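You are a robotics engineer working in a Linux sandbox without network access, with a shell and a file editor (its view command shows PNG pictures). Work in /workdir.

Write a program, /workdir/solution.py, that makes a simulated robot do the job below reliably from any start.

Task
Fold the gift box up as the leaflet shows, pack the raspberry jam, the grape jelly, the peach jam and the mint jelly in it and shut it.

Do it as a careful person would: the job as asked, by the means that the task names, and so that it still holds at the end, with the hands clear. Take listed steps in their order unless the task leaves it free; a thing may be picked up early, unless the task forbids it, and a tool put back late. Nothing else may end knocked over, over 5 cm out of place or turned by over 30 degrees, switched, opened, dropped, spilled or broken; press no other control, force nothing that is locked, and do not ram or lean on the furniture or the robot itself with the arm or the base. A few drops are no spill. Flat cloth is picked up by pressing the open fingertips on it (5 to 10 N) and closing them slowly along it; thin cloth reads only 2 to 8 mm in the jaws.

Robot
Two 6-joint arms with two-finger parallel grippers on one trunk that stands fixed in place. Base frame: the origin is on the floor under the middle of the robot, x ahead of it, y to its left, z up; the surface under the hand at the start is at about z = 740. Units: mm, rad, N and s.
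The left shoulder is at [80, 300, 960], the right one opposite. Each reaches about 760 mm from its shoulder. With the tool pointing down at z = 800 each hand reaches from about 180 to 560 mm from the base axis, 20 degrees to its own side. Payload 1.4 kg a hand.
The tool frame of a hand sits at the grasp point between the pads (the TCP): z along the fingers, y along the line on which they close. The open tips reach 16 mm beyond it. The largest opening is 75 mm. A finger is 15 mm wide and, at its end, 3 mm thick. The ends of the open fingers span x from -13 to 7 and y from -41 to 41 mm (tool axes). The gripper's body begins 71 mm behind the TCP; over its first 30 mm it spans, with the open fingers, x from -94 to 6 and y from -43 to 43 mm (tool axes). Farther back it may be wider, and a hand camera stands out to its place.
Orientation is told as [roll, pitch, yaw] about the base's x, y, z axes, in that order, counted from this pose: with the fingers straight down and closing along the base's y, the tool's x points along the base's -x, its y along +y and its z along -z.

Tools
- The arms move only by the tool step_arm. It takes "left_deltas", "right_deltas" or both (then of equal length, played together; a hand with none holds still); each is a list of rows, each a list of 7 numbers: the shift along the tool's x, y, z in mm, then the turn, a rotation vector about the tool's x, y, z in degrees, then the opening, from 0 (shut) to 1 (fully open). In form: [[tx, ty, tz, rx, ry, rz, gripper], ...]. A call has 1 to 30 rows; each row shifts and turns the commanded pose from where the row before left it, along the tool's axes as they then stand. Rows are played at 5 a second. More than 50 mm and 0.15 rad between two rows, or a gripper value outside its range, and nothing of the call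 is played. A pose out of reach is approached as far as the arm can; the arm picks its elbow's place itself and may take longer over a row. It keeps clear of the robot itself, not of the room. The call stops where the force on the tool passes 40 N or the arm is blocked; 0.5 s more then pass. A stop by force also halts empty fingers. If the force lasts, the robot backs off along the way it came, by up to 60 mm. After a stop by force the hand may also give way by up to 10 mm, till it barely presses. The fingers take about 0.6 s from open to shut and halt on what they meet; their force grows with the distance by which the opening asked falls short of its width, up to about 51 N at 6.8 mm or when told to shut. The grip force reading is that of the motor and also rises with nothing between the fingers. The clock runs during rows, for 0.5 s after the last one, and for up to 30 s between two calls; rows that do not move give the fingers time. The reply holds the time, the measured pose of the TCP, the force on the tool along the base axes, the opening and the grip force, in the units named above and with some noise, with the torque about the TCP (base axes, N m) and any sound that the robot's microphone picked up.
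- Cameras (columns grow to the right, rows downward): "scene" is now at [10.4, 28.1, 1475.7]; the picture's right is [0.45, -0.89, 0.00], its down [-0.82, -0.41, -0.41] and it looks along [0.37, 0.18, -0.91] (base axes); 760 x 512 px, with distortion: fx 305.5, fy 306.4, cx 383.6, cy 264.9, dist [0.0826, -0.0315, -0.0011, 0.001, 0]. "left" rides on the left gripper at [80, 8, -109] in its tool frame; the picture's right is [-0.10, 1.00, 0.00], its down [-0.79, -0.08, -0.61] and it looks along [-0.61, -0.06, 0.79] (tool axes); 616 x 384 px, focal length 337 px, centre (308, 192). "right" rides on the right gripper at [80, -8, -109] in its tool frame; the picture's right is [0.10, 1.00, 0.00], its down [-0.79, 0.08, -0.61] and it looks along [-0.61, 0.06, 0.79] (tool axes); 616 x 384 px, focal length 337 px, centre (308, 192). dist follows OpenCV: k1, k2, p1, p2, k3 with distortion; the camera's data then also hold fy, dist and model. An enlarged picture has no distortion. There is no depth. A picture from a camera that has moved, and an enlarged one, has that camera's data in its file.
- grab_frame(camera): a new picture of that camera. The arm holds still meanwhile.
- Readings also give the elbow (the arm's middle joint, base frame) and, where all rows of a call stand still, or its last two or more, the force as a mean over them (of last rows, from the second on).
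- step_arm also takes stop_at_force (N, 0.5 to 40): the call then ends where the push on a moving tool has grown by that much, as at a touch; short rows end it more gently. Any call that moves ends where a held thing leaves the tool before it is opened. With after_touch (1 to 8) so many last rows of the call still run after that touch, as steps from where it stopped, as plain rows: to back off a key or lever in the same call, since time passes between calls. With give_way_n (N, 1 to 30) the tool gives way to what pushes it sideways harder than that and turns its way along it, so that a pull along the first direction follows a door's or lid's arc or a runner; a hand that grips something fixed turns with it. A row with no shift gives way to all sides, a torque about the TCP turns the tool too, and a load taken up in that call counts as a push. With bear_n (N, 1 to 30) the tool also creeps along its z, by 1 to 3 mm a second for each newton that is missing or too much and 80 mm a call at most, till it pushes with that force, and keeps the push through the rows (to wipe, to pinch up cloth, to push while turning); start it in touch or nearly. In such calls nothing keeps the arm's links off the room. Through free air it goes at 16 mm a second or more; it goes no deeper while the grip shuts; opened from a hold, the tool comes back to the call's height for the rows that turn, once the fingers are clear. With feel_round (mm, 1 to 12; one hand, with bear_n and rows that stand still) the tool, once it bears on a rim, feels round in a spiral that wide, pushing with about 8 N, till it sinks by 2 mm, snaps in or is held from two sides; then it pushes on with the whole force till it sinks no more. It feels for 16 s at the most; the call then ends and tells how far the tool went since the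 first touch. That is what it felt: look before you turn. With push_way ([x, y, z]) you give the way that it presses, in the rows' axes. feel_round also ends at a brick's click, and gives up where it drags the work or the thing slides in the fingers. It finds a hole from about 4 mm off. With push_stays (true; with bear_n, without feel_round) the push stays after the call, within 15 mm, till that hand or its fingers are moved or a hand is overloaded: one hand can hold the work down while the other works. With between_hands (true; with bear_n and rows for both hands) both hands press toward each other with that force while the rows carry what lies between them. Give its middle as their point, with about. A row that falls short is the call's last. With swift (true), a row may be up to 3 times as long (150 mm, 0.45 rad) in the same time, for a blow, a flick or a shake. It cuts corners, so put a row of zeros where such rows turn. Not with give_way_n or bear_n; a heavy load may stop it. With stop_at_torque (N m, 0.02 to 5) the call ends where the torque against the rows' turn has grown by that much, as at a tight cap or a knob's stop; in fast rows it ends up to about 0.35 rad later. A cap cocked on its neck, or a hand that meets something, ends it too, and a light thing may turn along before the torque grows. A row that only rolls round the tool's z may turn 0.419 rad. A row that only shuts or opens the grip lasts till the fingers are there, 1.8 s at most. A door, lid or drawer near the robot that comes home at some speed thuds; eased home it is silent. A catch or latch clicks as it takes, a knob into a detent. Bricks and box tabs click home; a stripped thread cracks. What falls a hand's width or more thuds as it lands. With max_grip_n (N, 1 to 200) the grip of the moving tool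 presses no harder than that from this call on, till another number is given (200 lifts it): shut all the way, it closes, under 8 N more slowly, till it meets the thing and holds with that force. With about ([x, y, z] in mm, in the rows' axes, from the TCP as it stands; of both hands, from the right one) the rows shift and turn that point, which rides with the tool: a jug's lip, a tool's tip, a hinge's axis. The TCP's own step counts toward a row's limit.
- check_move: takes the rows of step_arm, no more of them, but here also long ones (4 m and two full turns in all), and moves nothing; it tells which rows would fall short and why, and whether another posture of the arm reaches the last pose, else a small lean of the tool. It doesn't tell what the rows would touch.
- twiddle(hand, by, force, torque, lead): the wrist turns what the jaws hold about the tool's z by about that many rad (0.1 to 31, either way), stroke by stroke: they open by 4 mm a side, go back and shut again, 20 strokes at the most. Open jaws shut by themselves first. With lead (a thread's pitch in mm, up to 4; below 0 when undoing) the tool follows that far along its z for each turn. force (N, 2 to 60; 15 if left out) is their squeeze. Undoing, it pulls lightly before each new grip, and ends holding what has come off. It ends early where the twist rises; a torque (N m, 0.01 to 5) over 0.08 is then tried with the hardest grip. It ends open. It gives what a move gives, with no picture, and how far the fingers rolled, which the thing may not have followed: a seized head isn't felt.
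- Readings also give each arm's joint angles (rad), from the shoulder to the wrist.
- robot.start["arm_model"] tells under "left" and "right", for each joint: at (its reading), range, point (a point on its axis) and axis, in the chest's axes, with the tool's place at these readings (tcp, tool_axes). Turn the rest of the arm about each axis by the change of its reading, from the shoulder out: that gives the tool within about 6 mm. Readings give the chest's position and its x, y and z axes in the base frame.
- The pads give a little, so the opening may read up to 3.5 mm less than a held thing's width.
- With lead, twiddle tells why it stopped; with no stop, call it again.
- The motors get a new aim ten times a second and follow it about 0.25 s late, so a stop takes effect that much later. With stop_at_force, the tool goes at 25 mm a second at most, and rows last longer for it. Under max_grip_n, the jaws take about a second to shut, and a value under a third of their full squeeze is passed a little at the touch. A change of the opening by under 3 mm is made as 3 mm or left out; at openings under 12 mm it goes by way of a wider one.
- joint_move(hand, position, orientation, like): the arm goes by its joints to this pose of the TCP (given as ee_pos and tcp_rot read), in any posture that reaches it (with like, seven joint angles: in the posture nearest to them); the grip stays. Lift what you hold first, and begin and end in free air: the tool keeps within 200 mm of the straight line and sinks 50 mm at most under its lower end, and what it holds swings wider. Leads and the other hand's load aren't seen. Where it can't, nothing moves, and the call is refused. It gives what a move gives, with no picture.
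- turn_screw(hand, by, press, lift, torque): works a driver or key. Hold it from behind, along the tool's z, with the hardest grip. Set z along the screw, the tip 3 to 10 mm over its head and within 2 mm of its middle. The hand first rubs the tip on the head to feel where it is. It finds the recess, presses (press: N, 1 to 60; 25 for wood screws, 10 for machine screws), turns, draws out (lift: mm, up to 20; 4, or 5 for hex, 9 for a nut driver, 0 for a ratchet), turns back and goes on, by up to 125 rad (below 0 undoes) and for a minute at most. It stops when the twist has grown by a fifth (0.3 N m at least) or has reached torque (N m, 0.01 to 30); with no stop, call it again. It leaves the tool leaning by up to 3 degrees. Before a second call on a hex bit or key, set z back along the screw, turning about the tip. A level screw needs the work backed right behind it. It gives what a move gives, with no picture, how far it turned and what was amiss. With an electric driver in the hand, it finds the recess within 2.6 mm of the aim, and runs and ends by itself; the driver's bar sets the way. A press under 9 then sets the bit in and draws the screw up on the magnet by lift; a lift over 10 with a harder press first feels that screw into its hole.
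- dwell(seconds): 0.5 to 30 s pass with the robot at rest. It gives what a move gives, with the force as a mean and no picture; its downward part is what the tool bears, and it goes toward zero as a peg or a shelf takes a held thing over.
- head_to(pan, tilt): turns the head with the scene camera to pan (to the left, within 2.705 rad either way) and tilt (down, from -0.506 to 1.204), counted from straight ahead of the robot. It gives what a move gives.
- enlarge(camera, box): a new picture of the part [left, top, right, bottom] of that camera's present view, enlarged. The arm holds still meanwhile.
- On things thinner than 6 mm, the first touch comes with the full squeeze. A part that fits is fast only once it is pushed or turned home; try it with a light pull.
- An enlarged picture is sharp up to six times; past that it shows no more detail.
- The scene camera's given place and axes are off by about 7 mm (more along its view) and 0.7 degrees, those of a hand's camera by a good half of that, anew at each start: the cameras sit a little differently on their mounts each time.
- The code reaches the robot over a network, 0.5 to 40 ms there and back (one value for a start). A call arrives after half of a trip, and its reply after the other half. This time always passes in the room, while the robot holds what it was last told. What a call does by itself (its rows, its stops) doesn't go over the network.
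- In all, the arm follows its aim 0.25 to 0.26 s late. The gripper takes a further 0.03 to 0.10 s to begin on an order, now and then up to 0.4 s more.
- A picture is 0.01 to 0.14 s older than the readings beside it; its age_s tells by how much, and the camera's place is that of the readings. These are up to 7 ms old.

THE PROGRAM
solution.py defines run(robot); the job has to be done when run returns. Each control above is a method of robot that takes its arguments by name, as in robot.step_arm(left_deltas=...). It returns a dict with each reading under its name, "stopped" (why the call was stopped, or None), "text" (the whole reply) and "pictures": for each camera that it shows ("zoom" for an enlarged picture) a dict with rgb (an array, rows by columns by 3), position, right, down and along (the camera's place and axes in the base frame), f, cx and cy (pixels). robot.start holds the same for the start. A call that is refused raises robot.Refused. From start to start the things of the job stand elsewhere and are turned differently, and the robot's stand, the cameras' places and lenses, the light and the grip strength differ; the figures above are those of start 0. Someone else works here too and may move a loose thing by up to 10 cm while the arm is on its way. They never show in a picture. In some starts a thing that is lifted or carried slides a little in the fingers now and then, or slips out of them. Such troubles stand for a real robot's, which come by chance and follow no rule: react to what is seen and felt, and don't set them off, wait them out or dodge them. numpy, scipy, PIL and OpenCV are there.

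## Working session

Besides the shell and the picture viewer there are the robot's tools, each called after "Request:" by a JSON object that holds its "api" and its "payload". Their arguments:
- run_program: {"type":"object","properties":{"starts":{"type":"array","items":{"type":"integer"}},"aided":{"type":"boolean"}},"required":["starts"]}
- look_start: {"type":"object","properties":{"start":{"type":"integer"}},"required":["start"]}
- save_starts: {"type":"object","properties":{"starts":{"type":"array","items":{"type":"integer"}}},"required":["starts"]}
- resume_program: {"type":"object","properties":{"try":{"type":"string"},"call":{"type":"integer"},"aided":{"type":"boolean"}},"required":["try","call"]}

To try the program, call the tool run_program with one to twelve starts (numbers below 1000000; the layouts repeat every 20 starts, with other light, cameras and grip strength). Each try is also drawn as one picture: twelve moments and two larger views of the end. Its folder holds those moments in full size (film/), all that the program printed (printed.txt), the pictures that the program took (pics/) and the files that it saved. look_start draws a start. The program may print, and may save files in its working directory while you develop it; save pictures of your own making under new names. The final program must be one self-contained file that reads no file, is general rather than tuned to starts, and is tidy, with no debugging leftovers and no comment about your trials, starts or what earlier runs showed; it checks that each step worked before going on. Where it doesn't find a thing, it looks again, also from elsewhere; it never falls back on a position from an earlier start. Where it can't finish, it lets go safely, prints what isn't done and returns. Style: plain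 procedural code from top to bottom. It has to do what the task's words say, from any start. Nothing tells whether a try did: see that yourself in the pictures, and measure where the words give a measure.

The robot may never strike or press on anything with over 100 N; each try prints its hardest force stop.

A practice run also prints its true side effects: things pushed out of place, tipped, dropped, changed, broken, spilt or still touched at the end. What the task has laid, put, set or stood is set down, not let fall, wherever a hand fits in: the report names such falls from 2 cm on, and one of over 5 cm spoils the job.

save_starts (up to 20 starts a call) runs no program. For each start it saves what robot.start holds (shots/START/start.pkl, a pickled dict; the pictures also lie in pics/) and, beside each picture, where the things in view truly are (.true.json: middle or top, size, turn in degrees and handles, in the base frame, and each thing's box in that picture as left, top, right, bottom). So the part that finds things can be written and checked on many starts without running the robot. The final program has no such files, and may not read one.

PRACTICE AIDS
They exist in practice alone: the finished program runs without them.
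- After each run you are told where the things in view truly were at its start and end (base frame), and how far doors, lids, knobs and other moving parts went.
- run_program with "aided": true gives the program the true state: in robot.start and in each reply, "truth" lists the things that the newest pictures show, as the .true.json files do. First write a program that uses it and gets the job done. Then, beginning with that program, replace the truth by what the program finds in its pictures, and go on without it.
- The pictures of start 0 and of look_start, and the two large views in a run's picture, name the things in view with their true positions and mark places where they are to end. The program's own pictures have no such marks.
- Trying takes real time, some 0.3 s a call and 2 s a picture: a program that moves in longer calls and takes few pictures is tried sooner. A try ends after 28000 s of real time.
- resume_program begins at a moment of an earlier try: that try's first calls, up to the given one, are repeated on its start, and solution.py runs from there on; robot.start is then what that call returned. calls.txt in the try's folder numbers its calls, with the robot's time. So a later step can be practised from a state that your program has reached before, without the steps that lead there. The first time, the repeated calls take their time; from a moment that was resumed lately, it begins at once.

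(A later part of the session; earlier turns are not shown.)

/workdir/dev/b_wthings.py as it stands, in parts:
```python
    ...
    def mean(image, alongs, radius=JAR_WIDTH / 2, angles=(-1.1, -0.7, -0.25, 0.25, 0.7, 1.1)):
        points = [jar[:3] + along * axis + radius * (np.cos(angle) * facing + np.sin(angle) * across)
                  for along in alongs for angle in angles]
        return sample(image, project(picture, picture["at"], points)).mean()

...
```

View /tmp/a.png

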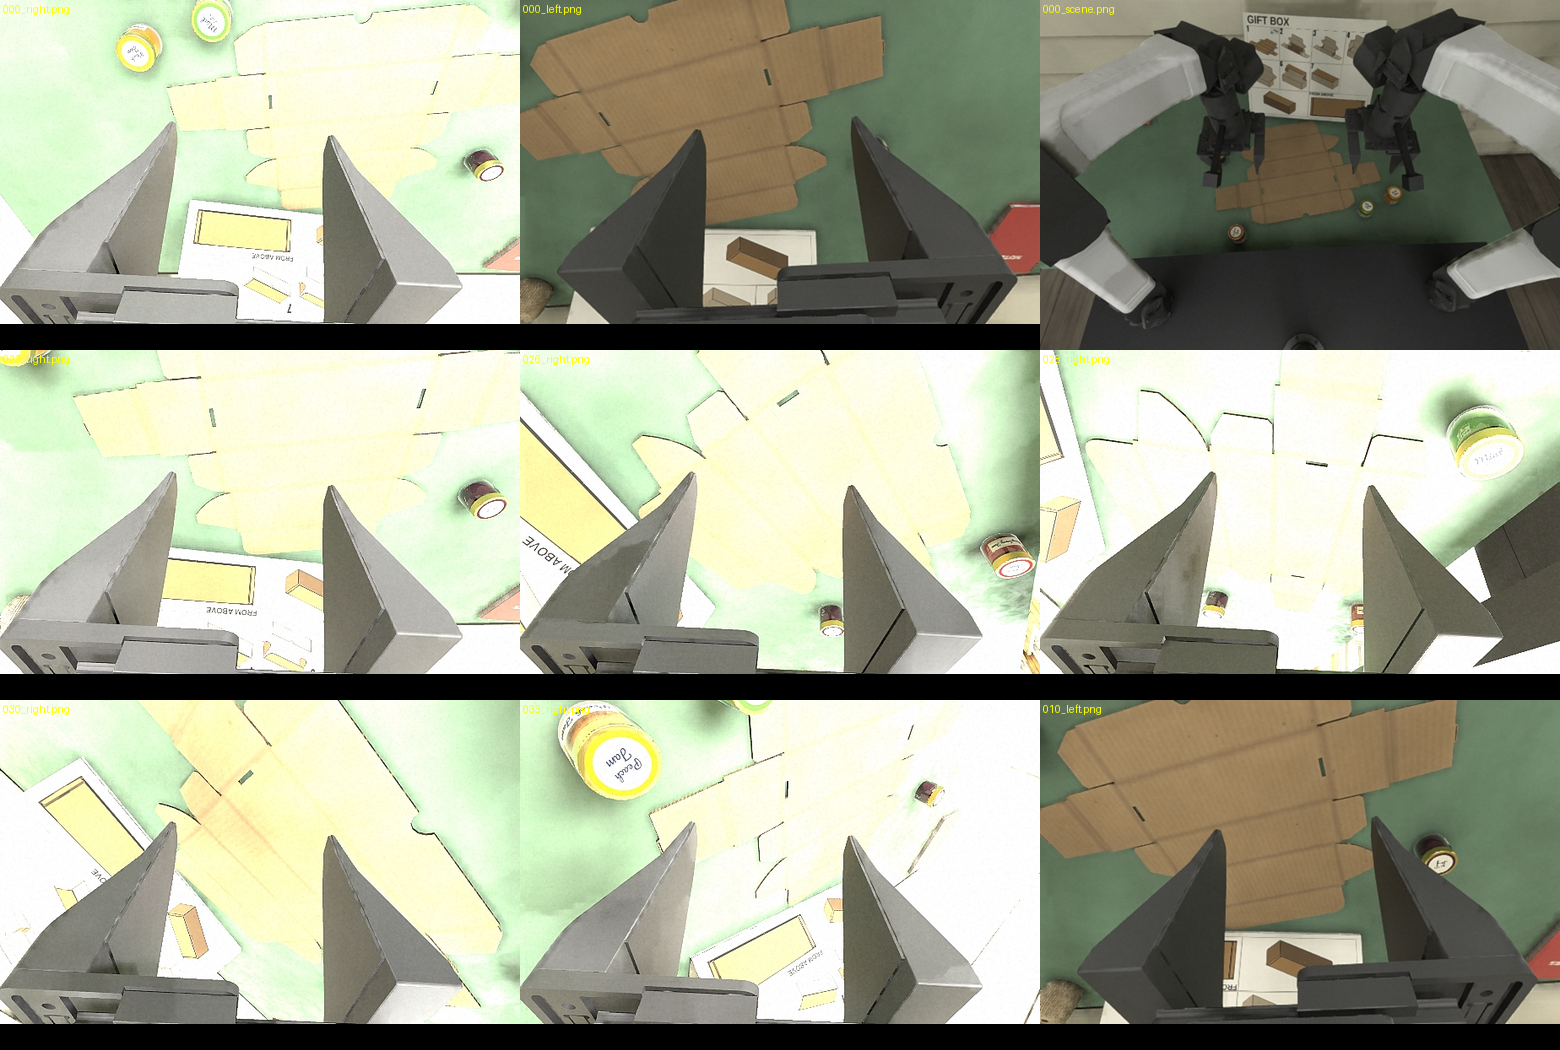

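```bash
cd /workdir; cat > /tmp/t.py <<'E'
import glob,re,numpy as np
from PIL import Image
seen={}
for d in sorted(glob.glob('runs/*_start*'))+sorted(glob.glob('shots/*')):
    n=int(re.findall(r'\d+',d)[-1])
    if n in seen: continue
    try:
        row=[]
        for c in ('left','right','scene'):
            f=glob.glob(d+'/pics/000_%s.png'%c)+glob.glob(d+'/*%s*.png'%c)
            a=np.array(Image.open(f[0]).convert('RGB'))
            row.append((np.median(a[:len(a)//2,:,1]),(a.max(2)>=250).mean()))
        seen[n]=row
    except Exception as e: pass
print(len(seen))
for k in range(3):
    v=sorted((r[k][0],n,round(r[k][1],2)) for n,r in seen.items())
    print(v[:5],v[len(v)//2],v[-12:])
E
python3 /tmp/t.py; ls shots | head -50; ls shots/2; cat runs/081_start241/pics/023_right.json
```

```text
79
[(np.float64(103.0), 239, np.float64(0.0)), (np.float64(104.0), 214, np.float64(0.0)), (np.float64(107.0), 13, np.float64(0.0)), (np.float64(115.0), 10, np.float64(0.0)), (np.float64(116.0), 201, np.float64(0.0))] (np.float64(141.0), 221, np.float64(0.0)) [(np.float64(159.0), 12, np.float64(0.0)), (np.float64(162.0), 170, np.float64(0.09)), (np.float64(162.0), 202, np.float64(0.01)), (np.float64(162.0), 207, np.float64(0.05)), (np.float64(165.0), 231, np.float64(0.06)), (np.float64(167.0), 240, np.float64(0.01)), (np.float64(167.0), 242, np.float64(0.04)), (np.float64(171.0), 225, np.float64(0.03)), (np.float64(172.0), 14, np.float64(0.07)), (np.float64(176.0), 176, np.float64(0.03)), (np.float64(181.0), 209, np.float64(0.01)), (np.float64(199.0), 211, np.float64(0.12))]
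[(np.float64(93.0), 6, np.float64(0.0)), (np.float64(96.0), 218, np.float64(0.0)), (np.float64(100.0), 0, np.float64(0.0)), (np.float64(110.0), 214, np.float64(0.0)), (np.float64(110.0), 223, np.float64(0.0))] (np.float64(141.0), 236, np.float64(0.02)) [(np.float64(160.0), 240, np.float64(0.02)), (np.float64(161.0), 16, np.float64(0.01)), (np.float64(161.0), 225, np.float64(0.02)), (np.float64(162.0), 233, np.float64(0.01)), (np.float64(163.0), 12, np.float64(0.01)), (np.float64(164.0), 209, np.float64(0.0)), (np.float64(167.0), 15, np.float64(0.01)), (np.float64(173.0), 9, np.float64(0.04)), (np.float64(173.0), 215, np.float64(0.01)), (np.float64(182.0), 211, np.float64(0.08)), (np.float64(184.0), 219, np.float64(0.02)), (np.float64(255.0), 241, np.float64(0.69))]
[(np.float64(113.0), 1, np.float64(0.0)), (np.float64(120.0), 244, np.float64(0.02)), (np.float64(121.0), 241, np.float64(0.0)), (np.float64(125.0), 224, np.float64(0.01)), (np.float64(127.0), 212, np.float64(0.02))] (np.float64(157.0), 154, np.float64(0.09)) [(np.float64(178.0), 221, np.float64(0.03)), (np.float64(179.0), 228, np.float64(0.0)), (np.float64(182.0), 242, np.float64(0.03)), (np.float64(184.0), 18, np.float64(0.05)), (np.float64(184.0), 217, np.float64(0.06)), (np.float64(186.0), 209, np.float64(0.05)), (np.float64(187.0), 167, np.float64(0.02)), (np.float64(188.0), 15, np.float64(0.05)), (np.float64(192.0), 146, np.float64(0.05)), (np.float64(192.0), 222, np.float64(0.02)), (np.float64(204.0), 211, np.float64(0.03)), (np.float64(239.0), 240, np.float64(0.28))]
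0
1
10
11
12
13
14
15
16
17
18
19
2
3
4
5
6
7
8
9
pics
start.pkl
{"position": [271.7, -104.3, 1062.5], "right": [-0.1033, 0.9947, 0.009], "down": [0.7751, 0.0749, 0.6274], "along": [0.6233, 0.0718, -0.7787], "f": 337.3, "cx": 308.0, "cy": 192.0, "age_s": 0.026}
```

```bash
cd /workdir; cat dev/a_core.py
```

```text
"""Fold a roll-end gift box, pack four jars in it and shut it.

Frames: "room" is the base frame as the cameras see it; "box" has its origin on the table under the
middle of the box's floor, x toward the lid, y to the left and z up. Lengths are mm, angles degrees
unless they are joint angles or rotation vectors.
"""
import re
from contextlib import suppress
from functools import partial
from types import SimpleNamespace

import cv2
import numpy as np
from scipy.ndimage import map_coordinates
from scipy.optimize import least_squares, linear_sum_assignment
from scipy.spatial import cKDTree
from scipy.spatial.transform import Rotation

HANDS = ("left", "right")
SIDE = {"left": 1, "right": -1}
JOINTS = [0, 1, 3, 4, 5, 6]
TABLE = 740.0
DOWN = np.diag([-1.0, 1.0, -1.0])
FULL_GAP = 75.0
TIP_Z = 16.0
TIP = (0.0, 0.0, TIP_Z)

S = SimpleNamespace()


class Trouble(Exception):
    """A step could not be done."""


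# ---------------------------------------------------------------- geometry

def turn(vector):
    vector = np.asarray(vector, float)
    angle = np.linalg.norm(vector)
    if angle < 1e-12:
        return np.eye(3)
    x, y, z = vector / angle
    cross = np.array([[0, -z, y], [z, 0, -x], [-y, x, 0]])
    return np.eye(3) + np.sin(angle) * cross + (1 - np.cos(angle)) * (cross @ cross)


def rotvec(matrix):
    return Rotation.from_matrix(matrix).as_rotvec()


def rot_x(degrees):
    return turn([np.radians(degrees), 0, 0])


def rot_y(degrees):
    return turn([0, np.radians(degrees), 0])


def rot_z(degrees):
    return turn([0, 0, np.radians(degrees)])


def pose(axes=np.eye(3), place=(0, 0, 0)):
    matrix = np.eye(4)
    matrix[:3, :3] = axes
    matrix[:3, 3] = place
    return matrix


def inverse(frame):
    return pose(frame[:3, :3].T, -frame[:3, :3].T @ frame[:3, 3])


def carry(frame, points):
    return np.asarray(points, float) @ frame[:3, :3].T + frame[:3, 3]


def unit(vector):
    vector = np.asarray(vector, float)
    return vector / np.linalg.norm(vector, axis=-1, keepdims=True)


def nearest_rotation(matrix):
    u, _, v = np.linalg.svd(matrix)
    return u @ v


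def flat_pose(x, y, yaw):
    return pose(rot_z(yaw), [x, y, TABLE])


def yaw_of(frame):
    return np.degrees(np.arctan2(frame[1, 0], frame[0, 0]))


def between(first, second, share):
    axes = first[:3, :3] @ turn(share * rotvec(first[:3, :3].T @ second[:3, :3]))
    return pose(axes, first[:3, 3] + share * (second[:3, 3] - first[:3, 3]))


def apart(first, second):
    """Distance (mm) and turn (degrees) between two poses."""
    return (np.linalg.norm(second[:3, 3] - first[:3, 3]),
            np.degrees(np.linalg.norm(rotvec(first[:3, :3].T @ second[:3, :3]))))


# ---------------------------------------------------------------- arm model

# What an arm's calibration holds: joint offsets, sag per N m, shift and lean of its foot, and the
# turn and shift of its camera on the mount. First the usual value, then the usual spread.
OFFSET, SAG, FOOT, LEAN, EYE_TURN, EYE_SHIFT = (slice(0, 6), slice(6, 12), slice(12, 15), slice(15, 18),
                                                slice(18, 21), slice(21, 24))
USUAL = np.r_[np.zeros(6), 0, 0.04, 0.12, 0.45, 0.45, 0.3, np.zeros(12)]
SPREAD = np.r_[[3.0] * 6, 0.01, 0.05, 0.1, 0.15, 0.15, 0.15, [12.0] * 3, 0.4, 0.6, 0.4, [0.4] * 3, [4.0] * 3]
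STIFFNESS = np.array([250.0, 300.0, 300.0, 14.0, 14.0, 10.0])


def load_arm(start, hand):
    model = start["arm_model"][hand]
    chest = np.round(start["chest position"])
    return SimpleNamespace(
        zero=np.array(model["at"])[JOINTS], limits=np.array(model["range"])[JOINTS],
        points=np.array(model["point"])[JOINTS] + chest, axes=unit(np.array(model["axis"])[JOINTS]),
        tool=pose(nearest_rotation(np.array(model["tool_axes"]).T), np.array(model["tcp"]) + chest),
        fit=USUAL.copy(), eye=None, views=[], tips=[], lens=None, aim=None, sent=None, joints=None, bias=None, gap=FULL_GAP,
        load=None, taken_from=None)


def chain(arm, joints):
    """The tool's pose and each joint's point and axis by the maker's model."""
    axes, place, points, directions = np.eye(3), np.zeros(3), [], []
    for point, axis, angle in zip(arm.points, arm.axes, joints - arm.zero):
        points.append(axes @ point + place)
        directions.append(axes @ axis)
        step = turn(axis * angle)
        place = place + axes @ (point - step @ point)
        axes = axes @ step
    return pose(axes, place) @ arm.tool, np.array(points), np.array(directions)


def weight_torques(arm, joints):
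    tool, points, axes = chain(arm, joints)
    middles = np.array([points[0], (points[1] + points[2]) / 2, (points[2] + points[3]) / 2, points[4], points[5],
                        carry(tool, [-35, 0, -90])])
    weights = np.array([0, 1.3, 1.0, 0.45, 0.4, 0.7]) * 9.81e-3
    arms = (weights[None, :, None] * (middles[None] - points[:, None]) * np.triu(np.ones((6, 6)))[..., None]).sum(1)
    return axes[:, 1] * arms[:, 0] - axes[:, 0] * arms[:, 1]


def foot_pose(arm, fit):
    return pose(turn(np.radians(fit[LEAN])), arm.points[0] + fit[FOOT]) @ pose(place=-arm.points[0])


def joint_error(fit, torques):
    return np.radians(fit[OFFSET] + fit[SAG] * torques)


def true_pose(arm, joints, fit=None, torques=None):
    """Where the tool really is at these joint readings."""
    fit = arm.fit if fit is None else fit
    torques = weight_torques(arm, joints) if torques is None else torques
    return foot_pose(arm, fit) @ chain(arm, joints + joint_error(fit, torques))[0]


def solve(arm, target, joints, limits):
    """Joint angles that put the maker's model at the target, and what is left of the way there."""
    scale = np.array([1, 1, 1, 150, 150, 150.0])
    joints = joints.copy()
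    for _ in range(40):
        tool, points, axes = chain(arm, joints)
        miss = np.r_[target[:3, 3] - tool[:3, 3], rotvec(target[:3, :3] @ tool[:3, :3].T)] * scale
        if np.linalg.norm(miss) < 0.03:
            break
        jacobian = np.vstack([np.cross(axes, tool[:3, 3] - points).T, axes.T]) * scale[:, None]
        step = np.linalg.solve(jacobian.T @ jacobian + 4 * np.eye(6), jacobian.T @ miss)
        joints = np.clip(joints + step * min(1, 0.4 / np.abs(step).max()), limits[:, 0], limits[:, 1])
    return joints, np.linalg.norm(miss)


def joints_for(arm, target, near=None):
    """Joint readings at which the tool really is at the target, and by how much it misses."""
    near = arm.joints if near is None else near
    error = joint_error(arm.fit, weight_torques(arm, near))
    limits = arm.limits + error[:, None] + [0.02, -0.02]
    limits[2, 0] = 0.35
    joints, miss = solve(arm, inverse(foot_pose(arm, arm.fit)) @ target, near + error, limits)
    return joints - joint_error(arm.fit, weight_torques(arm, joints - error)), miss


def read_pose(hand):
    axes = Rotation.from_euler("xyz", S.reply[hand + "_tcp_rot"]).as_matrix() @ DOWN
    return pose(axes, S.reply[hand + "_ee_pos"])


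def read_joints(hand):
    arm = S.arms[hand]
    return solve(arm, read_pose(hand), np.array(S.reply[hand + "_joint angles"])[JOINTS], arm.limits + [-1, 1])[0]


def load_torques(arm, joints, force, torque=(0, 0, 0), point=(0, 0, 0)):
    """Joint torques (N m) from a force at a point of the tool and a torque, both along the room's axes."""
    tool, points, axes = chain(arm, joints)
    return np.cross(axes, carry(tool, point) - points) @ force / 1000 + axes @ torque


def tool_now(hand, loaded=False):
    arm, joints = S.arms[hand], read_joints(hand)
    torques = weight_torques(arm, joints)
    if loaded:
        torques = torques + load_torques(arm, joints, S.reply[hand + "_force"], S.reply[hand + "_wrist_torque"])
    return true_pose(arm, joints, torques=torques)


def strain(hand, target, force, point=TIP):
    """How far to overshoot each joint so that the tool, held at the target by what it touches, pushes with that force."""
    arm = S.arms[hand]
    torques = load_torques(arm, joints_for(arm, target)[0], S.box[:3, :3] @ force, point=point)
    return torques * (1 / STIFFNESS + np.radians(arm.fit[SAG]))


def trail(hand):
    """How far each joint stays behind what it was told."""
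    arm = S.arms[hand]
    return arm.joints + arm.bias - read_joints(hand)


def gap_now(hand):
    return S.reply[hand + "_finger_gap"]


def felt(hand):
    """The force on the tool along the box's axes."""
    return S.box[:3, :3].T @ S.reply[hand + "_force"]


def take_stock(hand):
    """Start the commands afresh from where the hand stands."""
    arm = S.arms[hand]
    arm.joints, arm.bias, arm.sent, arm.aim = read_joints(hand), np.zeros(6), read_pose(hand), tool_now(hand)


# ---------------------------------------------------------------- motion

def note(reply):
    """Keep the newest readings, and all that was said and heard."""
    S.reply = {**S.reply, **reply}
    S.heard += reply["text"]
    return reply


def wait(seconds):
    note(S.robot.dwell(seconds=seconds))


def row_toward(hand, frame, gap, bias):
    """The next row of a hand's command, which keeps just clear of the trunk."""
    arm = S.arms[hand]
    arm.aim, arm.gap, arm.bias = frame, gap, bias
    arm.joints, miss = joints_for(arm, frame)
    asked = np.clip(arm.joints + bias, arm.limits[:, 0] + 0.01, arm.limits[:, 1] - 0.01)
    if miss > 3: log("MISS", hand, miss, arm.joints)  # dev
    if miss > 40:
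        raise Trouble("the " + hand + " arm can't reach there")
    step = inverse(arm.sent) @ pose(place=[np.clip(4 - trunk_room(hand, asked), 0, 14), 0, 0]) @ chain(arm, asked)[0]
    shift, spin = step[:3, 3], rotvec(step[:3, :3])
    share = min(1, 49.5 / (np.linalg.norm(shift) + 1e-9), 0.149 / (np.linalg.norm(spin) + 1e-9))
    arm.sent = arm.sent @ pose(turn(share * spin), share * shift)
    return [round(float(value), 4) for value in (*(share * shift), *np.degrees(share * spin), np.clip(gap / FULL_GAP, 0, 1))]


def send(paths, options):
    """Send one call's rows. Returns why it ended early, or None."""
    states, rows = {hand: [dict(vars(S.arms[hand]))] for hand in paths}, {hand + "_deltas": [] for hand in paths}
    try:
        for hand, path in paths.items():
            for entry in path:
                rows[hand + "_deltas"].append(row_toward(hand, *entry))
                states[hand].append(dict(vars(S.arms[hand])))
        reply = note(S.robot.step_arm(**rows, **options))
    except (Trouble, S.robot.Refused) as reason:
        for hand in paths:
            vars(S.arms[hand]).update(states[hand][0])
        raise Trouble(str(reason))
    short = re.search(r"\w+ hand out of reach.*?row (\d+).*", reply["text"])
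    for hand in HANDS:
        halted = reply["stopped"] and (hand in paths or "(" + hand + " hand)" in reply["stopped"])
        if halted or hand + " hand out of reach" in reply["text"]:
            take_stock(hand)
        elif short and hand in paths:
            vars(S.arms[hand]).update(states[hand][int(short.group(1))])
    return reply["stopped"] or (short and short.group())


def play(paths, **options):
    """Play paths {hand: [(pose, gap, bias), ...]}, one entry a row.

    A call also ends where card slips from between the fingers, where a row falls short, and where a hand that only
    holds the box down is overloaded; then the rest is played. Any other stop is trouble.
    """
    length, first, halts = max(len(path) for path in paths.values()), 0, 0
    paths = {hand: path + path[-1:] * (length - len(path)) for hand, path in paths.items()}
    while first < length:
        holds = {hand: (arm.aim, arm.gap, 0.7 * arm.bias) for hand, arm in S.arms.items() if hand not in paths}
        halt = send({hand: path[first:first + 30] for hand, path in paths.items()}, options)
        if not halt:
            first += 30
            continue
        log("STOP", halt[:200 if "reach" in halt else 110])
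        row = re.search(r"row (\d+)", halt)
        holders = [hand for hand in holds if "(" + hand + " hand)" in halt]
        slipped = "left the tool" in halt and not any(S.arms[hand].load for hand in paths)
        halts += not slipped
        if not row or halts > 3 or not (slipped or holders or "out of reach" in halt):
            raise Trouble(halt)
        for hand in holders:
            play({hand: [holds[hand]] * 2})
        first += int(row.group(1)) - ("out of reach" not in halt)


def to(frame=None, gap=None, push=None, point=TIP, bias=None, pace=None):
    """A station of a path: a pose, a finger gap, and a push (box axes, at a point of the tool) or a joint bias."""
    return SimpleNamespace(frame=frame, gap=gap, push=push, point=point, bias=bias, pace=pace)


def line(hand, stations, pace=25.0, spin=7.0):
    """Rows along straight lines through stations or bare poses."""
    arm = S.arms[hand]
    here, gap, bias, rows = arm.aim, arm.gap, arm.bias, []
    for station in stations:
        station = to(station) if isinstance(station, np.ndarray) else station
        there = here if station.frame is None else station.frame
        new_gap = gap if station.gap is None else station.gap
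        new_bias = np.zeros(6) if station.bias is None else station.bias
        if station.push is not None:
            new_bias = new_bias + strain(hand, there, station.push, station.point)
        distance, angle = apart(here, there)
        count = int(np.ceil(max(distance / (station.pace or pace), angle / spin, abs(new_gap - gap) / 25,
                                np.abs(new_bias - bias).max() / 0.05, 1)))
        for share in np.arange(1, count + 1) / count:
            rows.append((between(here, there, share), gap + share * (new_gap - gap), bias + share * (new_bias - bias)))
        here, gap, bias = there, new_gap, new_bias
    return rows


def other(hand):
    return HANDS[hand == "left"]


def raised(frame, height):
    return pose(place=[0, 0, height]) @ frame


def backed(frame, distance):
    return frame @ pose(place=[0, 0, -distance])


def both(stations, pace=25.0, spin=7.0, **options):
    """Move both hands at once through stations(hand)."""
    play({hand: line(hand, stations(hand), pace, spin) for hand in HANDS}, **options)


def go(hand, *stations, pace=25.0, **options):
    play({hand: line(hand, stations, pace)}, **options)


def begin(robot):
    S.robot, S.reply, S.heard = robot, robot.start, ""
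    S.box, S.angles, S.locked = None, {}, {}
    S.jars, S.lying, S.missed, S.packed = {}, None, None, []
    S.leaflet = S.drawings = np.zeros((0, 3))
    S.arms = {hand: load_arm(robot.start, hand) for hand in HANDS}
    for hand in HANDS:
        take_stock(hand)
```

```bash
cd /workdir; cat dev/b_wthings.py dev/c_0box.py dev/c_0look.py
```

```text
# ---------------------------------------------------------------- the jars and the leaflet in pictures

JAR_HEIGHT = 42.0
JAR_WIDTH = 43.0
# The colour of the ring on each jar's lid, as a share of its label's white.
FLAVOURS = {"raspberry jam": (0.57, 0.17, 0.15), "grape jelly": (0.28, 0.15, 0.17),
            "peach jam": (0.89, 0.58, 0.25), "mint jelly": (0.34, 0.52, 0.23)}


def circle(radius, count=24):
    angles = np.linspace(0, 2 * np.pi, count, endpoint=False)
    return np.reshape(radius, (-1, 1)) * np.c_[np.cos(angles), np.sin(angles), np.zeros(count)]


def colours_at(picture, points):
    pixels = project(picture, picture["at"], points)
    return np.stack([sample(picture["rgb"][..., k].astype(np.float32), pixels) for k in range(3)], -1)


def in_box(place):
    x, y, _ = carry(inverse(S.box), [*place, TABLE])
    return "back" in S.locked and abs(x) < 45 and abs(y) < 125


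def read_lid(picture, place):
    """The middle of a lid near this place and its ring's colour, or None: a white label in a ring in a gold rim."""
    white = np.percentile(colours_at(picture, place + circle(11)), 75, axis=0) + 1
    radii = np.arange(19.5, 10, -0.25)
    pale = colours_at(picture, place + np.array([circle(radius) for radius in radii]))[..., 2] > 0.6 * white[2]
    edge = radii[(pale[:-4] & pale[2:-2] & pale[4:]).argmax(0)]
    edge = np.where(np.abs(edge - np.median(edge)) < 2.5, edge, np.median(edge))
    ring, *rims = (colours_at(picture, place + circle(edge + beyond)) / white for beyond in (1.8, 3.3, 4.5))
    golden = np.mean(np.any([(rim[:, 0] > rim[:, 2] + 0.1) & (rim[:, 1] > rim[:, 2] + 0.03) for rim in rims], axis=0))
    if VERBOSE: log("lid", place[:2], "gold %.2f edge %.1f" % (golden, np.median(edge)), (100 * np.median(ring, axis=0)).round(), white)  # dev
    if golden < 0.65 or np.mean(ring[:, 2] < 0.55) < 0.8 or not 12.5 < np.median(edge) < 17.5:
        return None
    return tuple((place + 2 * circle(edge).mean(0))[:2]), np.median(ring, axis=0)


def spot_discs(picture, middle, size, height=TABLE + JAR_HEIGHT):
    """The places of pale discs as large as a lid's label, within a square of the table.

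    They are matched as a whole with the writing rubbed out and, since the rim may glare and the label lie in shade,
    also by their edge alone, in brightness and in want of colour.
    """
    xs, ys = (np.arange(centre - size, centre + size, 1.0) for centre in middle)
    rgb = from_above(picture, picture["rgb"].astype(np.float32), xs, ys, height)
    view = rgb.min(2)
    plain = cv2.morphologyEx(view, cv2.MORPH_CLOSE, cv2.getStructuringElement(cv2.MORPH_ELLIPSE, (5, 5)))
    radius = np.hypot(*np.mgrid[-21:22, -21:22]).astype(np.float32)
    model = np.where(radius < 21, np.clip(15.3 - radius, 0, 1) - 0.5, 0)
    score = cv2.matchTemplate(plain, model, cv2.TM_CCOEFF_NORMED)
    for image, outer in ((view, 20), (view / (rgb.max(2) + 5), 18)):
        edge = cv2.matchTemplate(image, model, cv2.TM_CCOEFF_NORMED, mask=np.uint8((radius > 9) & (radius < outer)))
        score = np.fmax(score, np.where(edge < 1, edge - 0.1, 0))
    score = cv2.GaussianBlur(score, (0, 0), 0.7)
    peaks = np.argwhere((score > 0.55) & (score == cv2.dilate(score, np.ones((25, 25), np.uint8))) & (plain[21:-21, 21:-21] > 20))
    return [np.array([xs[row + 21], ys[column + 21], height]) for row, column in peaks]


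def spot_lids(picture, *square):
    """The jars that stand within a square of the table, as {flavour: (x, y)}."""
    lids = [lid for lid in (read_lid(picture, place) for place in spot_discs(picture, *square)) if lid]
    costs = np.array([[np.linalg.norm(ring - colour) for colour in FLAVOURS.values()] for _, ring in lids]).reshape(-1, 4)
    return {list(FLAVOURS)[flavour]: lids[lid][0] for lid, flavour in zip(*linear_sum_assignment(costs))}


def lying_match(picture, gold, strange, jar):
    """How well a fallen jar (x, y, z, heading and dip of its lid) explains a picture: a gold band at one end of a body."""
    axis = rot_z(jar[3]) @ rot_y(jar[4])[:, 0]
    across = unit(np.cross(picture["at"][:3, 3] - jar[:3], axis))
    facing = np.cross(axis, across)

    def mean(image, alongs, radius=JAR_WIDTH / 2, angles=(-1.1, -0.7, -0.25, 0.25, 0.7, 1.1)):
        points = [jar[:3] + along * axis + radius * (np.cos(angle) * facing + np.sin(angle) * across)
                  for along in alongs for angle in angles]
        return sample(image, project(picture, picture["at"], points)).mean()

    return (mean(gold, (13, 16, 19)) - 0.6 * mean(gold, (-6, 8, 24)) + 0.6 * mean(strange, (-12, -6, 0, 6), 17)
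            - 0.3 * mean(strange, (-10, 0, 16), 26, (-1.57, 1.57)))


def tints_of(rgb):
    """The logarithms of red and of blue over green."""
    return np.log((rgb[..., ::2] + 4) / (rgb[..., 1:2] + 4))


def by_a_jar(spot, distance, but=None):
    return any(np.linalg.norm(np.subtract(spot, place)) < distance for name, place in S.jars.items() if name != but)


def spot_lying(picture, middle, size):
    """A jar on its side or its lid, within a square of the green table, as (x, y, heading and dip of its lid), or None."""
    tints = tints_of(cv2.GaussianBlur(picture["rgb"].astype(np.float32), (0, 0), 0.5))
    gold = np.clip((-tints[..., 1] - 0.42) / 0.2, 0, 1) * np.clip((0.3 - np.abs(tints[..., 0] - 0.12)) / 0.1, 0, 1)
    xs, ys = (np.arange(centre - size, centre + size, 2.0) for centre in middle)
    view = cv2.GaussianBlur(from_above(picture, gold, xs, ys, TABLE + 36), (0, 0), 2.5)
    best = (0.85, None)
    for row, column in np.argwhere((view > 0.15) & (view == cv2.dilate(view, np.ones((15, 15), np.uint8)))):
        spot = np.array([xs[row], ys[column], TABLE + JAR_WIDTH / 2])
        ground = np.median(tints_of(colours_at(picture, spot + circle(55))), axis=0)
        if ground[0] > -0.1 or by_a_jar(spot[:2], 32):
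            continue
        strange = np.clip((np.linalg.norm(tints - ground, axis=2) - 0.08) / 0.12, 0, 1).astype(np.float32)
        merit = partial(lying_match, picture, gold, strange)
        seeds = sorted((np.r_[spot - 16 * rot_z(heading)[:, 0], heading, 0] for heading in range(0, 360, 15)), key=merit)
        away = unit((spot - picture["at"][:3, 3]) * [1, 1, 0])
        for seed in seeds[-3:] + [max((np.r_[spot + far * away, 0, 90] for far in range(10, 90, 5)), key=merit)]:
            jar = climb(merit, seed, np.diag([1, 1, 0, 3, 0])[[0, 1, 3]], (4, 2, 1))
            best = max(best, (merit(jar), tuple(jar[[0, 1, 3, 4]])), key=lambda pair: pair[0])
    return best[1]


def missing_jars():
    return [name for name in FLAVOURS if name not in S.jars and name not in S.packed]


def find_jars():
    """Look for the jars that aren't packed yet; if one is missing, also with the head turned and the hands elsewhere.

    A jar that a hand half hides can look like a fallen one. A lid where a hand has just found no standing jar may belong
    to one that lies facing the camera.
    """
    missed, S.missed, S.jars, lying = S.missed, None, {}, []
    for pan in (0.0, 0.45, -0.45):
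        if pan:
            fly({hand: pose(DOWN, [300, 270 * SIDE[hand], 980]) for hand in HANDS}, FULL_GAP)
            turn_head(pan)
        pictures = {side: scene_picture([[x, side * y, TABLE + 40] for x in (170, 740) for y in (-40, 640)]) for side in (1, -1)}
        for side, picture in pictures.items():
            for name, place in spot_lids(picture, (450, side * 330), 400).items():
                fallen = missed and np.linalg.norm(np.subtract(place, missed)) < 25 and spot_lying(picture, place, 70)
                if not (name in S.packed or in_box(place) or fallen):
                    S.jars.setdefault(name, place)
        if missing_jars():
            lying = [spot_lying(picture, (450, side * 330), 400) for side, picture in pictures.items()] + lying
        S.lying = next((jar for jar in lying if jar and missing_jars() and not by_a_jar(jar[:2], 38)), None)
        if not missing_jars() or pan and S.lying:
            break
    if pan:
        park(*HANDS)
        turn_head(0.0)
    log("jars", {name[0]: v3(place) for name, place in S.jars.items()}, S.lying and v3(S.lying))


def spot_leaflet(picture):
    """Points on the leaflet, which leans back on its stand behind the blank; none if it isn't seen."""
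    xs, ys = np.arange(S.box[0, 3] + 200, S.box[0, 3] + 480, 3.0), np.arange(-520, 700, 3.0)
    rgb = from_above(picture, picture["rgb"], xs, ys, TABLE + 3).astype(np.float32)
    pale = rgb.min(2) > np.maximum(0.75 * rgb.max(2), 0.62 * np.percentile(rgb.min(2), 97))
    _, labels, stats, _ = cv2.connectedComponentsWithStats(cv2.morphologyEx(np.uint8(pale), cv2.MORPH_CLOSE, np.ones((3, 3))))
    green = from_above(picture, redness(picture), xs, ys, TABLE) < -0.08
    sheet = (stats[labels, cv2.CC_STAT_AREA] > 600) & (labels > 0)
    rows = sheet.argmax(0)
    columns = np.nonzero((rows > 4) & green[rows - 4, np.arange(len(ys))])[0]
    foot, best = np.c_[xs[rows[columns]], ys[columns]], np.zeros((0, 2))
    for slope in np.arange(-0.35, 0.36, 0.02):
        offsets = foot[:, 0] - slope * foot[:, 1]
        agree = (np.abs(offsets[:, None] - offsets) < 4) & (np.abs(foot[:, 1:] - foot[:, 1]) < 430)
        if len(foot) and agree.sum(1).max() > len(best):
            best = foot[agree[agree.sum(1).argmax()]]
    if len(best) < 40:
        return np.zeros((0, 3))
    slope, offset = np.polyfit(best[:, 1], best[:, 0], 1)
    low, high = np.percentile(best[:, 1], [1, 99])
    return np.array([[offset + slope * y + 0.5 * up, y - slope * 0.5 * up, TABLE + 0.86 * up]
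                     for y in np.arange(min(low, high - 430), max(high, low + 430) + 1, 15) for up in range(0, 305, 15)])


# ---------------------------------------------------------------- the box

def mirrored(half):
    return half + [(x, -y) for x, y in half[::-1]]


def spread_over(outline, step=12):
    """Points on the flat blank along an outline and inside it."""
    corners = np.array(outline, np.float32)
    xs, ys = (np.arange(low + step / 2, high, step) for low, high in zip(corners.min(0), corners.max(0)))
    inside = [(x, y) for x in xs for y in ys if cv2.pointPolygonTest(corners, (float(x), float(y)), False) > 0]
    points = np.vstack([along_outline(corners, step)[0], corners, *inside])
    return np.c_[points, np.full(len(points), CARD / 2)]


def make_panels():
    """Each panel's parent, a point and the axis of its crease, and its outline on the flat blank."""
    notch = [(-95.8, 0.1), (-96.6, 4), (-98.8, 7.4), (-102.2, 9.7), (-106.2, 10.5)]
    corner = [(185.8, 108), (224, 108), (234, 105.5), (241, 99), (244.5, 90), (245, 84)]
    panels = {
        "floor": (None, (41.5, 0), (0, 1), mirrored([(-41.5, 123.3), (41.5, 123.3)])),
        "front": ("floor", (-41.5, 0), (0, 1), mirrored(notch + [(-106.2, 120), (-41.5, 120)])),
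        "back": ("floor", (41.5, 0), (0, -1), mirrored([(41.5, 120), (106.2, 120)])),
        "lid": ("back", (106.2, 0), (0, -1), mirrored([(106.2, 112), (185.8, 112)])),
        "tuck": ("lid", (185.8, 0), (0, -1), mirrored(corner))}
    ear = [(45, 120), (45, 154), (48.8, 157.5), (88.8, 157.5), (104, 132.5), (104.5, 120)]
    wing = [(109, 112), (109, 121.3), (112.5, 131), (120, 143.5), (131, 156), (142.5, 168.5), (160.5, 168.5), (180, 113.3),
            (180, 112)]
    inner = [(39.5, 195.1), (36.3, 258.3), (9, 258.3), (8, 261.3)]
    for hand, side in SIDE.items():
        for name, parent, crease, outline in (
                ("front ear", "front", 120, [(-x, y) for x, y in ear]),
                ("back ear", "back", 120, ear),
                ("wing", "lid", 112, wing),
                ("outer", "floor", 123.3, [(-43.3, 123.3), (-43.3, 188.3), (43.3, 188.3), (43.3, 123.3)]),
                ("top", hand + " outer", 188.3, [(-39.5, 188.3), (-39.5, 195.1), (39.5, 195.1), (39.5, 188.3)]),
                ("inner", hand + " top", 195.1, inner + [(-x, y) for x, y in inner[::-1]])):
            panels[hand + " " + name] = (parent, (0, side * crease), (side, 0), [(x, side * y) for x, y in outline])
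    return {name: SimpleNamespace(parent=parent, point=np.r_[point, CARD / 2], axis=np.r_[axis, 0.0],
                                  outline=np.array(outline, float), grid=spread_over(outline))
            for name, (parent, point, axis, outline) in panels.items()}


PANELS = make_panels()


def panel_frames(angles):
    """For each panel, the pose that takes its points from the flat blank to the box folded by these angles."""
    frames = {None: np.eye(4)}
    for name, panel in PANELS.items():
        axes = turn(panel.axis * np.radians(angles.get(name, 0)))
        frames[name] = frames[panel.parent] @ pose(axes, panel.point - axes @ panel.point)
    return frames


def tool_axes(yaw=0, lean_y=0, lean_x=0):
    """Fingers down, turned by yaw, then leant so that the tips point toward the box's +y and +x by these angles."""
    return rot_x(lean_y) @ rot_y(-lean_x) @ rot_z(yaw) @ DOWN


def at(axes, place, point=TIP):
    """The pose with these axes that puts a point of the tool at a place, all in the box's frame."""
    return S.box @ pose(axes, np.asarray(place, float) - axes @ np.asarray(point, float))


# ---------------------------------------------------------------- the box in pictures

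MAP_MIDDLE = 270


def make_blank_map():
    """The flat blank with a pixel to the mm: which panel lies there, or -1."""
    chart = np.full((2 * MAP_MIDDLE, 2 * MAP_MIDDLE), -1, np.int32)
    for index, panel in enumerate(PANELS.values()):
        cv2.fillPoly(chart, [np.int32((panel.outline[:, ::-1] + MAP_MIDDLE) * 16)], index, shift=4)
    return chart


BLANK_MAP = make_blank_map()


def panel_at(points):
    cells = np.clip(points[..., :2] + MAP_MIDDLE + 0.5, 0, 2 * MAP_MIDDLE - 1).astype(int)
    return BLANK_MAP[cells[..., 0], cells[..., 1]]


def make_cut_edges():
    """Points along the blank's cut edges, the outward direction at each, and the panel it belongs to."""
    rows = []
    for index, panel in enumerate(PANELS.values()):
        points, normals = along_outline(panel.outline, 3.0)
        normals = normals * -np.sign(cv2.contourArea(np.float32(panel.outline), True))
        rows += [[*point, CARD / 2, *normal, 0, index] for point, normal in zip(points, normals) if panel_at(point + normal) < 0]
    rows = np.array(rows)
    return rows[:, :3], rows[:, 3:6], rows[:, 6].astype(int)


CUTS, CUT_NORMALS, CUT_PANELS = make_cut_edges()
FACES = [(index, np.c_[panel.outline, np.full(len(panel.outline), z)])
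         for index, panel in enumerate(PANELS.values()) for z in (0, CARD)]
FACE_CORNERS = np.vstack([corners for _, corners in FACES])
FACE_PANELS = np.concatenate([[index] * len(corners) for index, corners in FACES])
FACE_ENDS = np.cumsum([len(corners) for _, corners in FACES])[:-1]


def box_clues(picture):
    """How much each pixel looks like card, and like one of its cut edges, where the flutes show as dashes.

    The card that is drawn on the leaflet doesn't count, and off the table it has to be redder than the wooden floor.
    """
    rgb = cv2.GaussianBlur(picture["rgb"].astype(np.float32), (0, 0), 0.6)
    red = redness(picture)
    white = (rgb[..., 2] > 0.8 * rgb[..., 0]) & (red > -0.06)
    dy, dx = np.gradient(np.log(rgb[..., 0] + 15))
    xx, xy, yy = (cv2.GaussianBlur(product, (0, 0), 1.3) for product in (dx * dx, dx * dy, dy * dy))
    dashes = np.minimum(np.sqrt(np.maximum((xx + yy) / 2 - np.hypot((xx - yy) / 2, xy), 0)) / 0.1, 1)
    dashes[cv2.morphologyEx(cv2.erode(np.uint8(white), np.ones((3, 3))), cv2.MORPH_DILATE, np.ones((13, 13))) > 0] = 0.15
    most = np.ones(red.shape, np.float32)
    for u, v in np.clip(project(picture, picture["at"], S.drawings), -1e4, 1e4):
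        cv2.circle(most, (int(u), int(v)), int(picture["f"] / 50), 0, -1)
    table = cv2.morphologyEx(np.uint8(red < -0.1), cv2.MORPH_OPEN, np.ones((5, 5)))
    if table.any():
        cv2.fillConvexPoly(table, cv2.convexHull(cv2.findNonZero(table)), 1)
    card = np.where(table, (red + 0.03) / 0.12, np.maximum((red - 0.125) / 0.05, -0.6))
    return np.where(white, -1, np.clip(card, -1, most)).astype(np.float32), dashes


def box_match(picture, clues, place, angles):
    """How well the box, placed (x, y, yaw) and folded like that, explains a picture: by its outline and its cut edges."""
    card, dashes = clues
    frames = flat_pose(*place) @ np.array(list(panel_frames(angles).values())[1:])
    axes, origins, camera = frames[:, :3, :3], frames[:, :3, 3], picture["at"]
    corners = np.einsum("nij,nj->ni", axes[FACE_PANELS], FACE_CORNERS) + origins[FACE_PANELS]
    shape = np.zeros(card.shape, np.uint8)
    for face in np.split(np.int32((project(picture, camera, corners) - 0.5) * 16), FACE_ENDS):
        cv2.fillPoly(shape, [face], 1, shift=4)
    points = np.einsum("nij,nj->ni", axes[CUT_PANELS], CUTS) + origins[CUT_PANELS]
    rays = unit(camera[:3, 3] - points)
    facing = (np.einsum("nij,nj->ni", axes[CUT_PANELS], CUT_NORMALS) * rays).sum(1)
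    points, rays, facing = (values[facing > 0.3] for values in (points, rays, facing))
    starts, ways = (points - origins[:, None]) @ axes, rays @ axes
    lengths = (CARD / 2 - starts[..., 2]) / (ways[..., 2] + 1e-9)
    hidden = ((panel_at(starts + lengths[..., None] * ways) == np.arange(len(PANELS))[:, None]) & (lengths > 2)).any(0)
    edges = (facing * (sample(dashes, project(picture, camera, points)) - 0.2))[~hidden].sum()
    pixel = np.linalg.norm(camera[:3, 3] - origins[0]) / picture["f"]
    return cv2.mean(card, shape)[0] * cv2.countNonZero(shape) * pixel ** 2 + 40 * edges


def climb(merit, values, ways, steps):
    """Raise the merit by going one way at a time, in ever smaller steps."""
    best = merit(values)
    for step in steps:
        for _ in range(6):
            before = best
            for way in ways:
                for change in (step * way, -step * way):
                    while (score := merit(values + change)) > best:
                        values, best = values + change, score
            if best == before:
                break
    return values


def fit_box(picture, names):
    """The box's place and angles in a picture. The named creases may stand anyhow, the others about as last known."""
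    clues = box_clues(picture)
    free = [name for name in PANELS if name not in ("floor", *S.locked)
            and (name in names or S.angles.get(name, 0) > 5 or name == "lid" and "back" in S.locked)]
    known = np.array([*S.box[:2, 3], yaw_of(S.box)] + [S.angles.get(name, 0) for name in free])
    doubt = np.array([0, 0, 0] + [0.3 if name in names else 2.0 for name in free])
    unit_ways = dict(zip(["x", "y", "yaw"] + free, np.eye(len(known))))
    slide = [unit_ways["x"], unit_ways["y"], 0.3 * unit_ways["yaw"]]
    x, front, back = (unit_ways.get(name, np.zeros(len(known))) for name in ("x", "front", "back"))
    together = [x - 0.9 * front, x + 0.33 * back, x - 0.9 * front + 0.33 * back, back - 0.7 * front - 0.5 * x]
    ways = slide + ([] if "back" in S.locked else together) + [1.5 * unit_ways[name] for name in free]

    def angles_of(values):
        angles = dict(zip(free, values[3:]), **S.locked)
        for hand in HANDS:
            if angles.get(hand + " outer", 0) > 78:
                angles.update({hand + " top": 83, hand + " inner": 97})
        return {**angles, "floor": angles["back"] if 0 < angles.get("back", 0) < 45 else 0}

    def merit(values):
        return (box_match(picture, clues, values[:3], angles_of(values)) - doubt @ np.abs(values - known)
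                - 100 * np.clip(-values[3:], 0, None).sum())

    results = []
    for seed in (None, 50, 12)[:3 if names else 1]:
        values = np.where([seed is not None and name in names for name in unit_ways], seed or 0, known)
        for steps in ((24, 8, 3), (2,)):
            values = climb(merit, values, slide, steps)
            for name in (name for name in (*names, "front", "back", "lid", "tuck") if name in free):
                way = unit_ways[name]
                values = max([values] + [values + (angle - values @ way) * way for angle in np.arange(0, 126, 2.5)], key=merit)
            values = climb(merit, values, ways, (2, 1))
        results.append(values)
    values = climb(merit, max(results, key=merit), ways, (0.4,))
    return flat_pose(*values[:3]), angles_of(values)


def box_points(angles=None):
    """Points all over the box, in the room's frame."""
    frames = panel_frames(S.angles if angles is None else angles)
    return np.vstack([carry(S.box @ frames[name], panel.grid) for name, panel in PANELS.items()])


def look(*names):
    """Park the hands and see where the box is and how it is folded. Returns the picture."""
    park(*HANDS)
    for _ in range(3):
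        points = np.vstack([box_points(), box_points({**S.angles, **dict.fromkeys(names, 0)})])
        picture = scene_picture(np.vstack([points + [35, 35, 0], points - [35, 35, 0]]))
        guess = (S.box, dict(S.angles))  # dev
        before, (S.box, S.angles) = S.box, fit_box(picture, names)
        log_look(picture, guess, names)  # dev
        if apart(before, S.box)[0] < 25:
            break
    return picture
```

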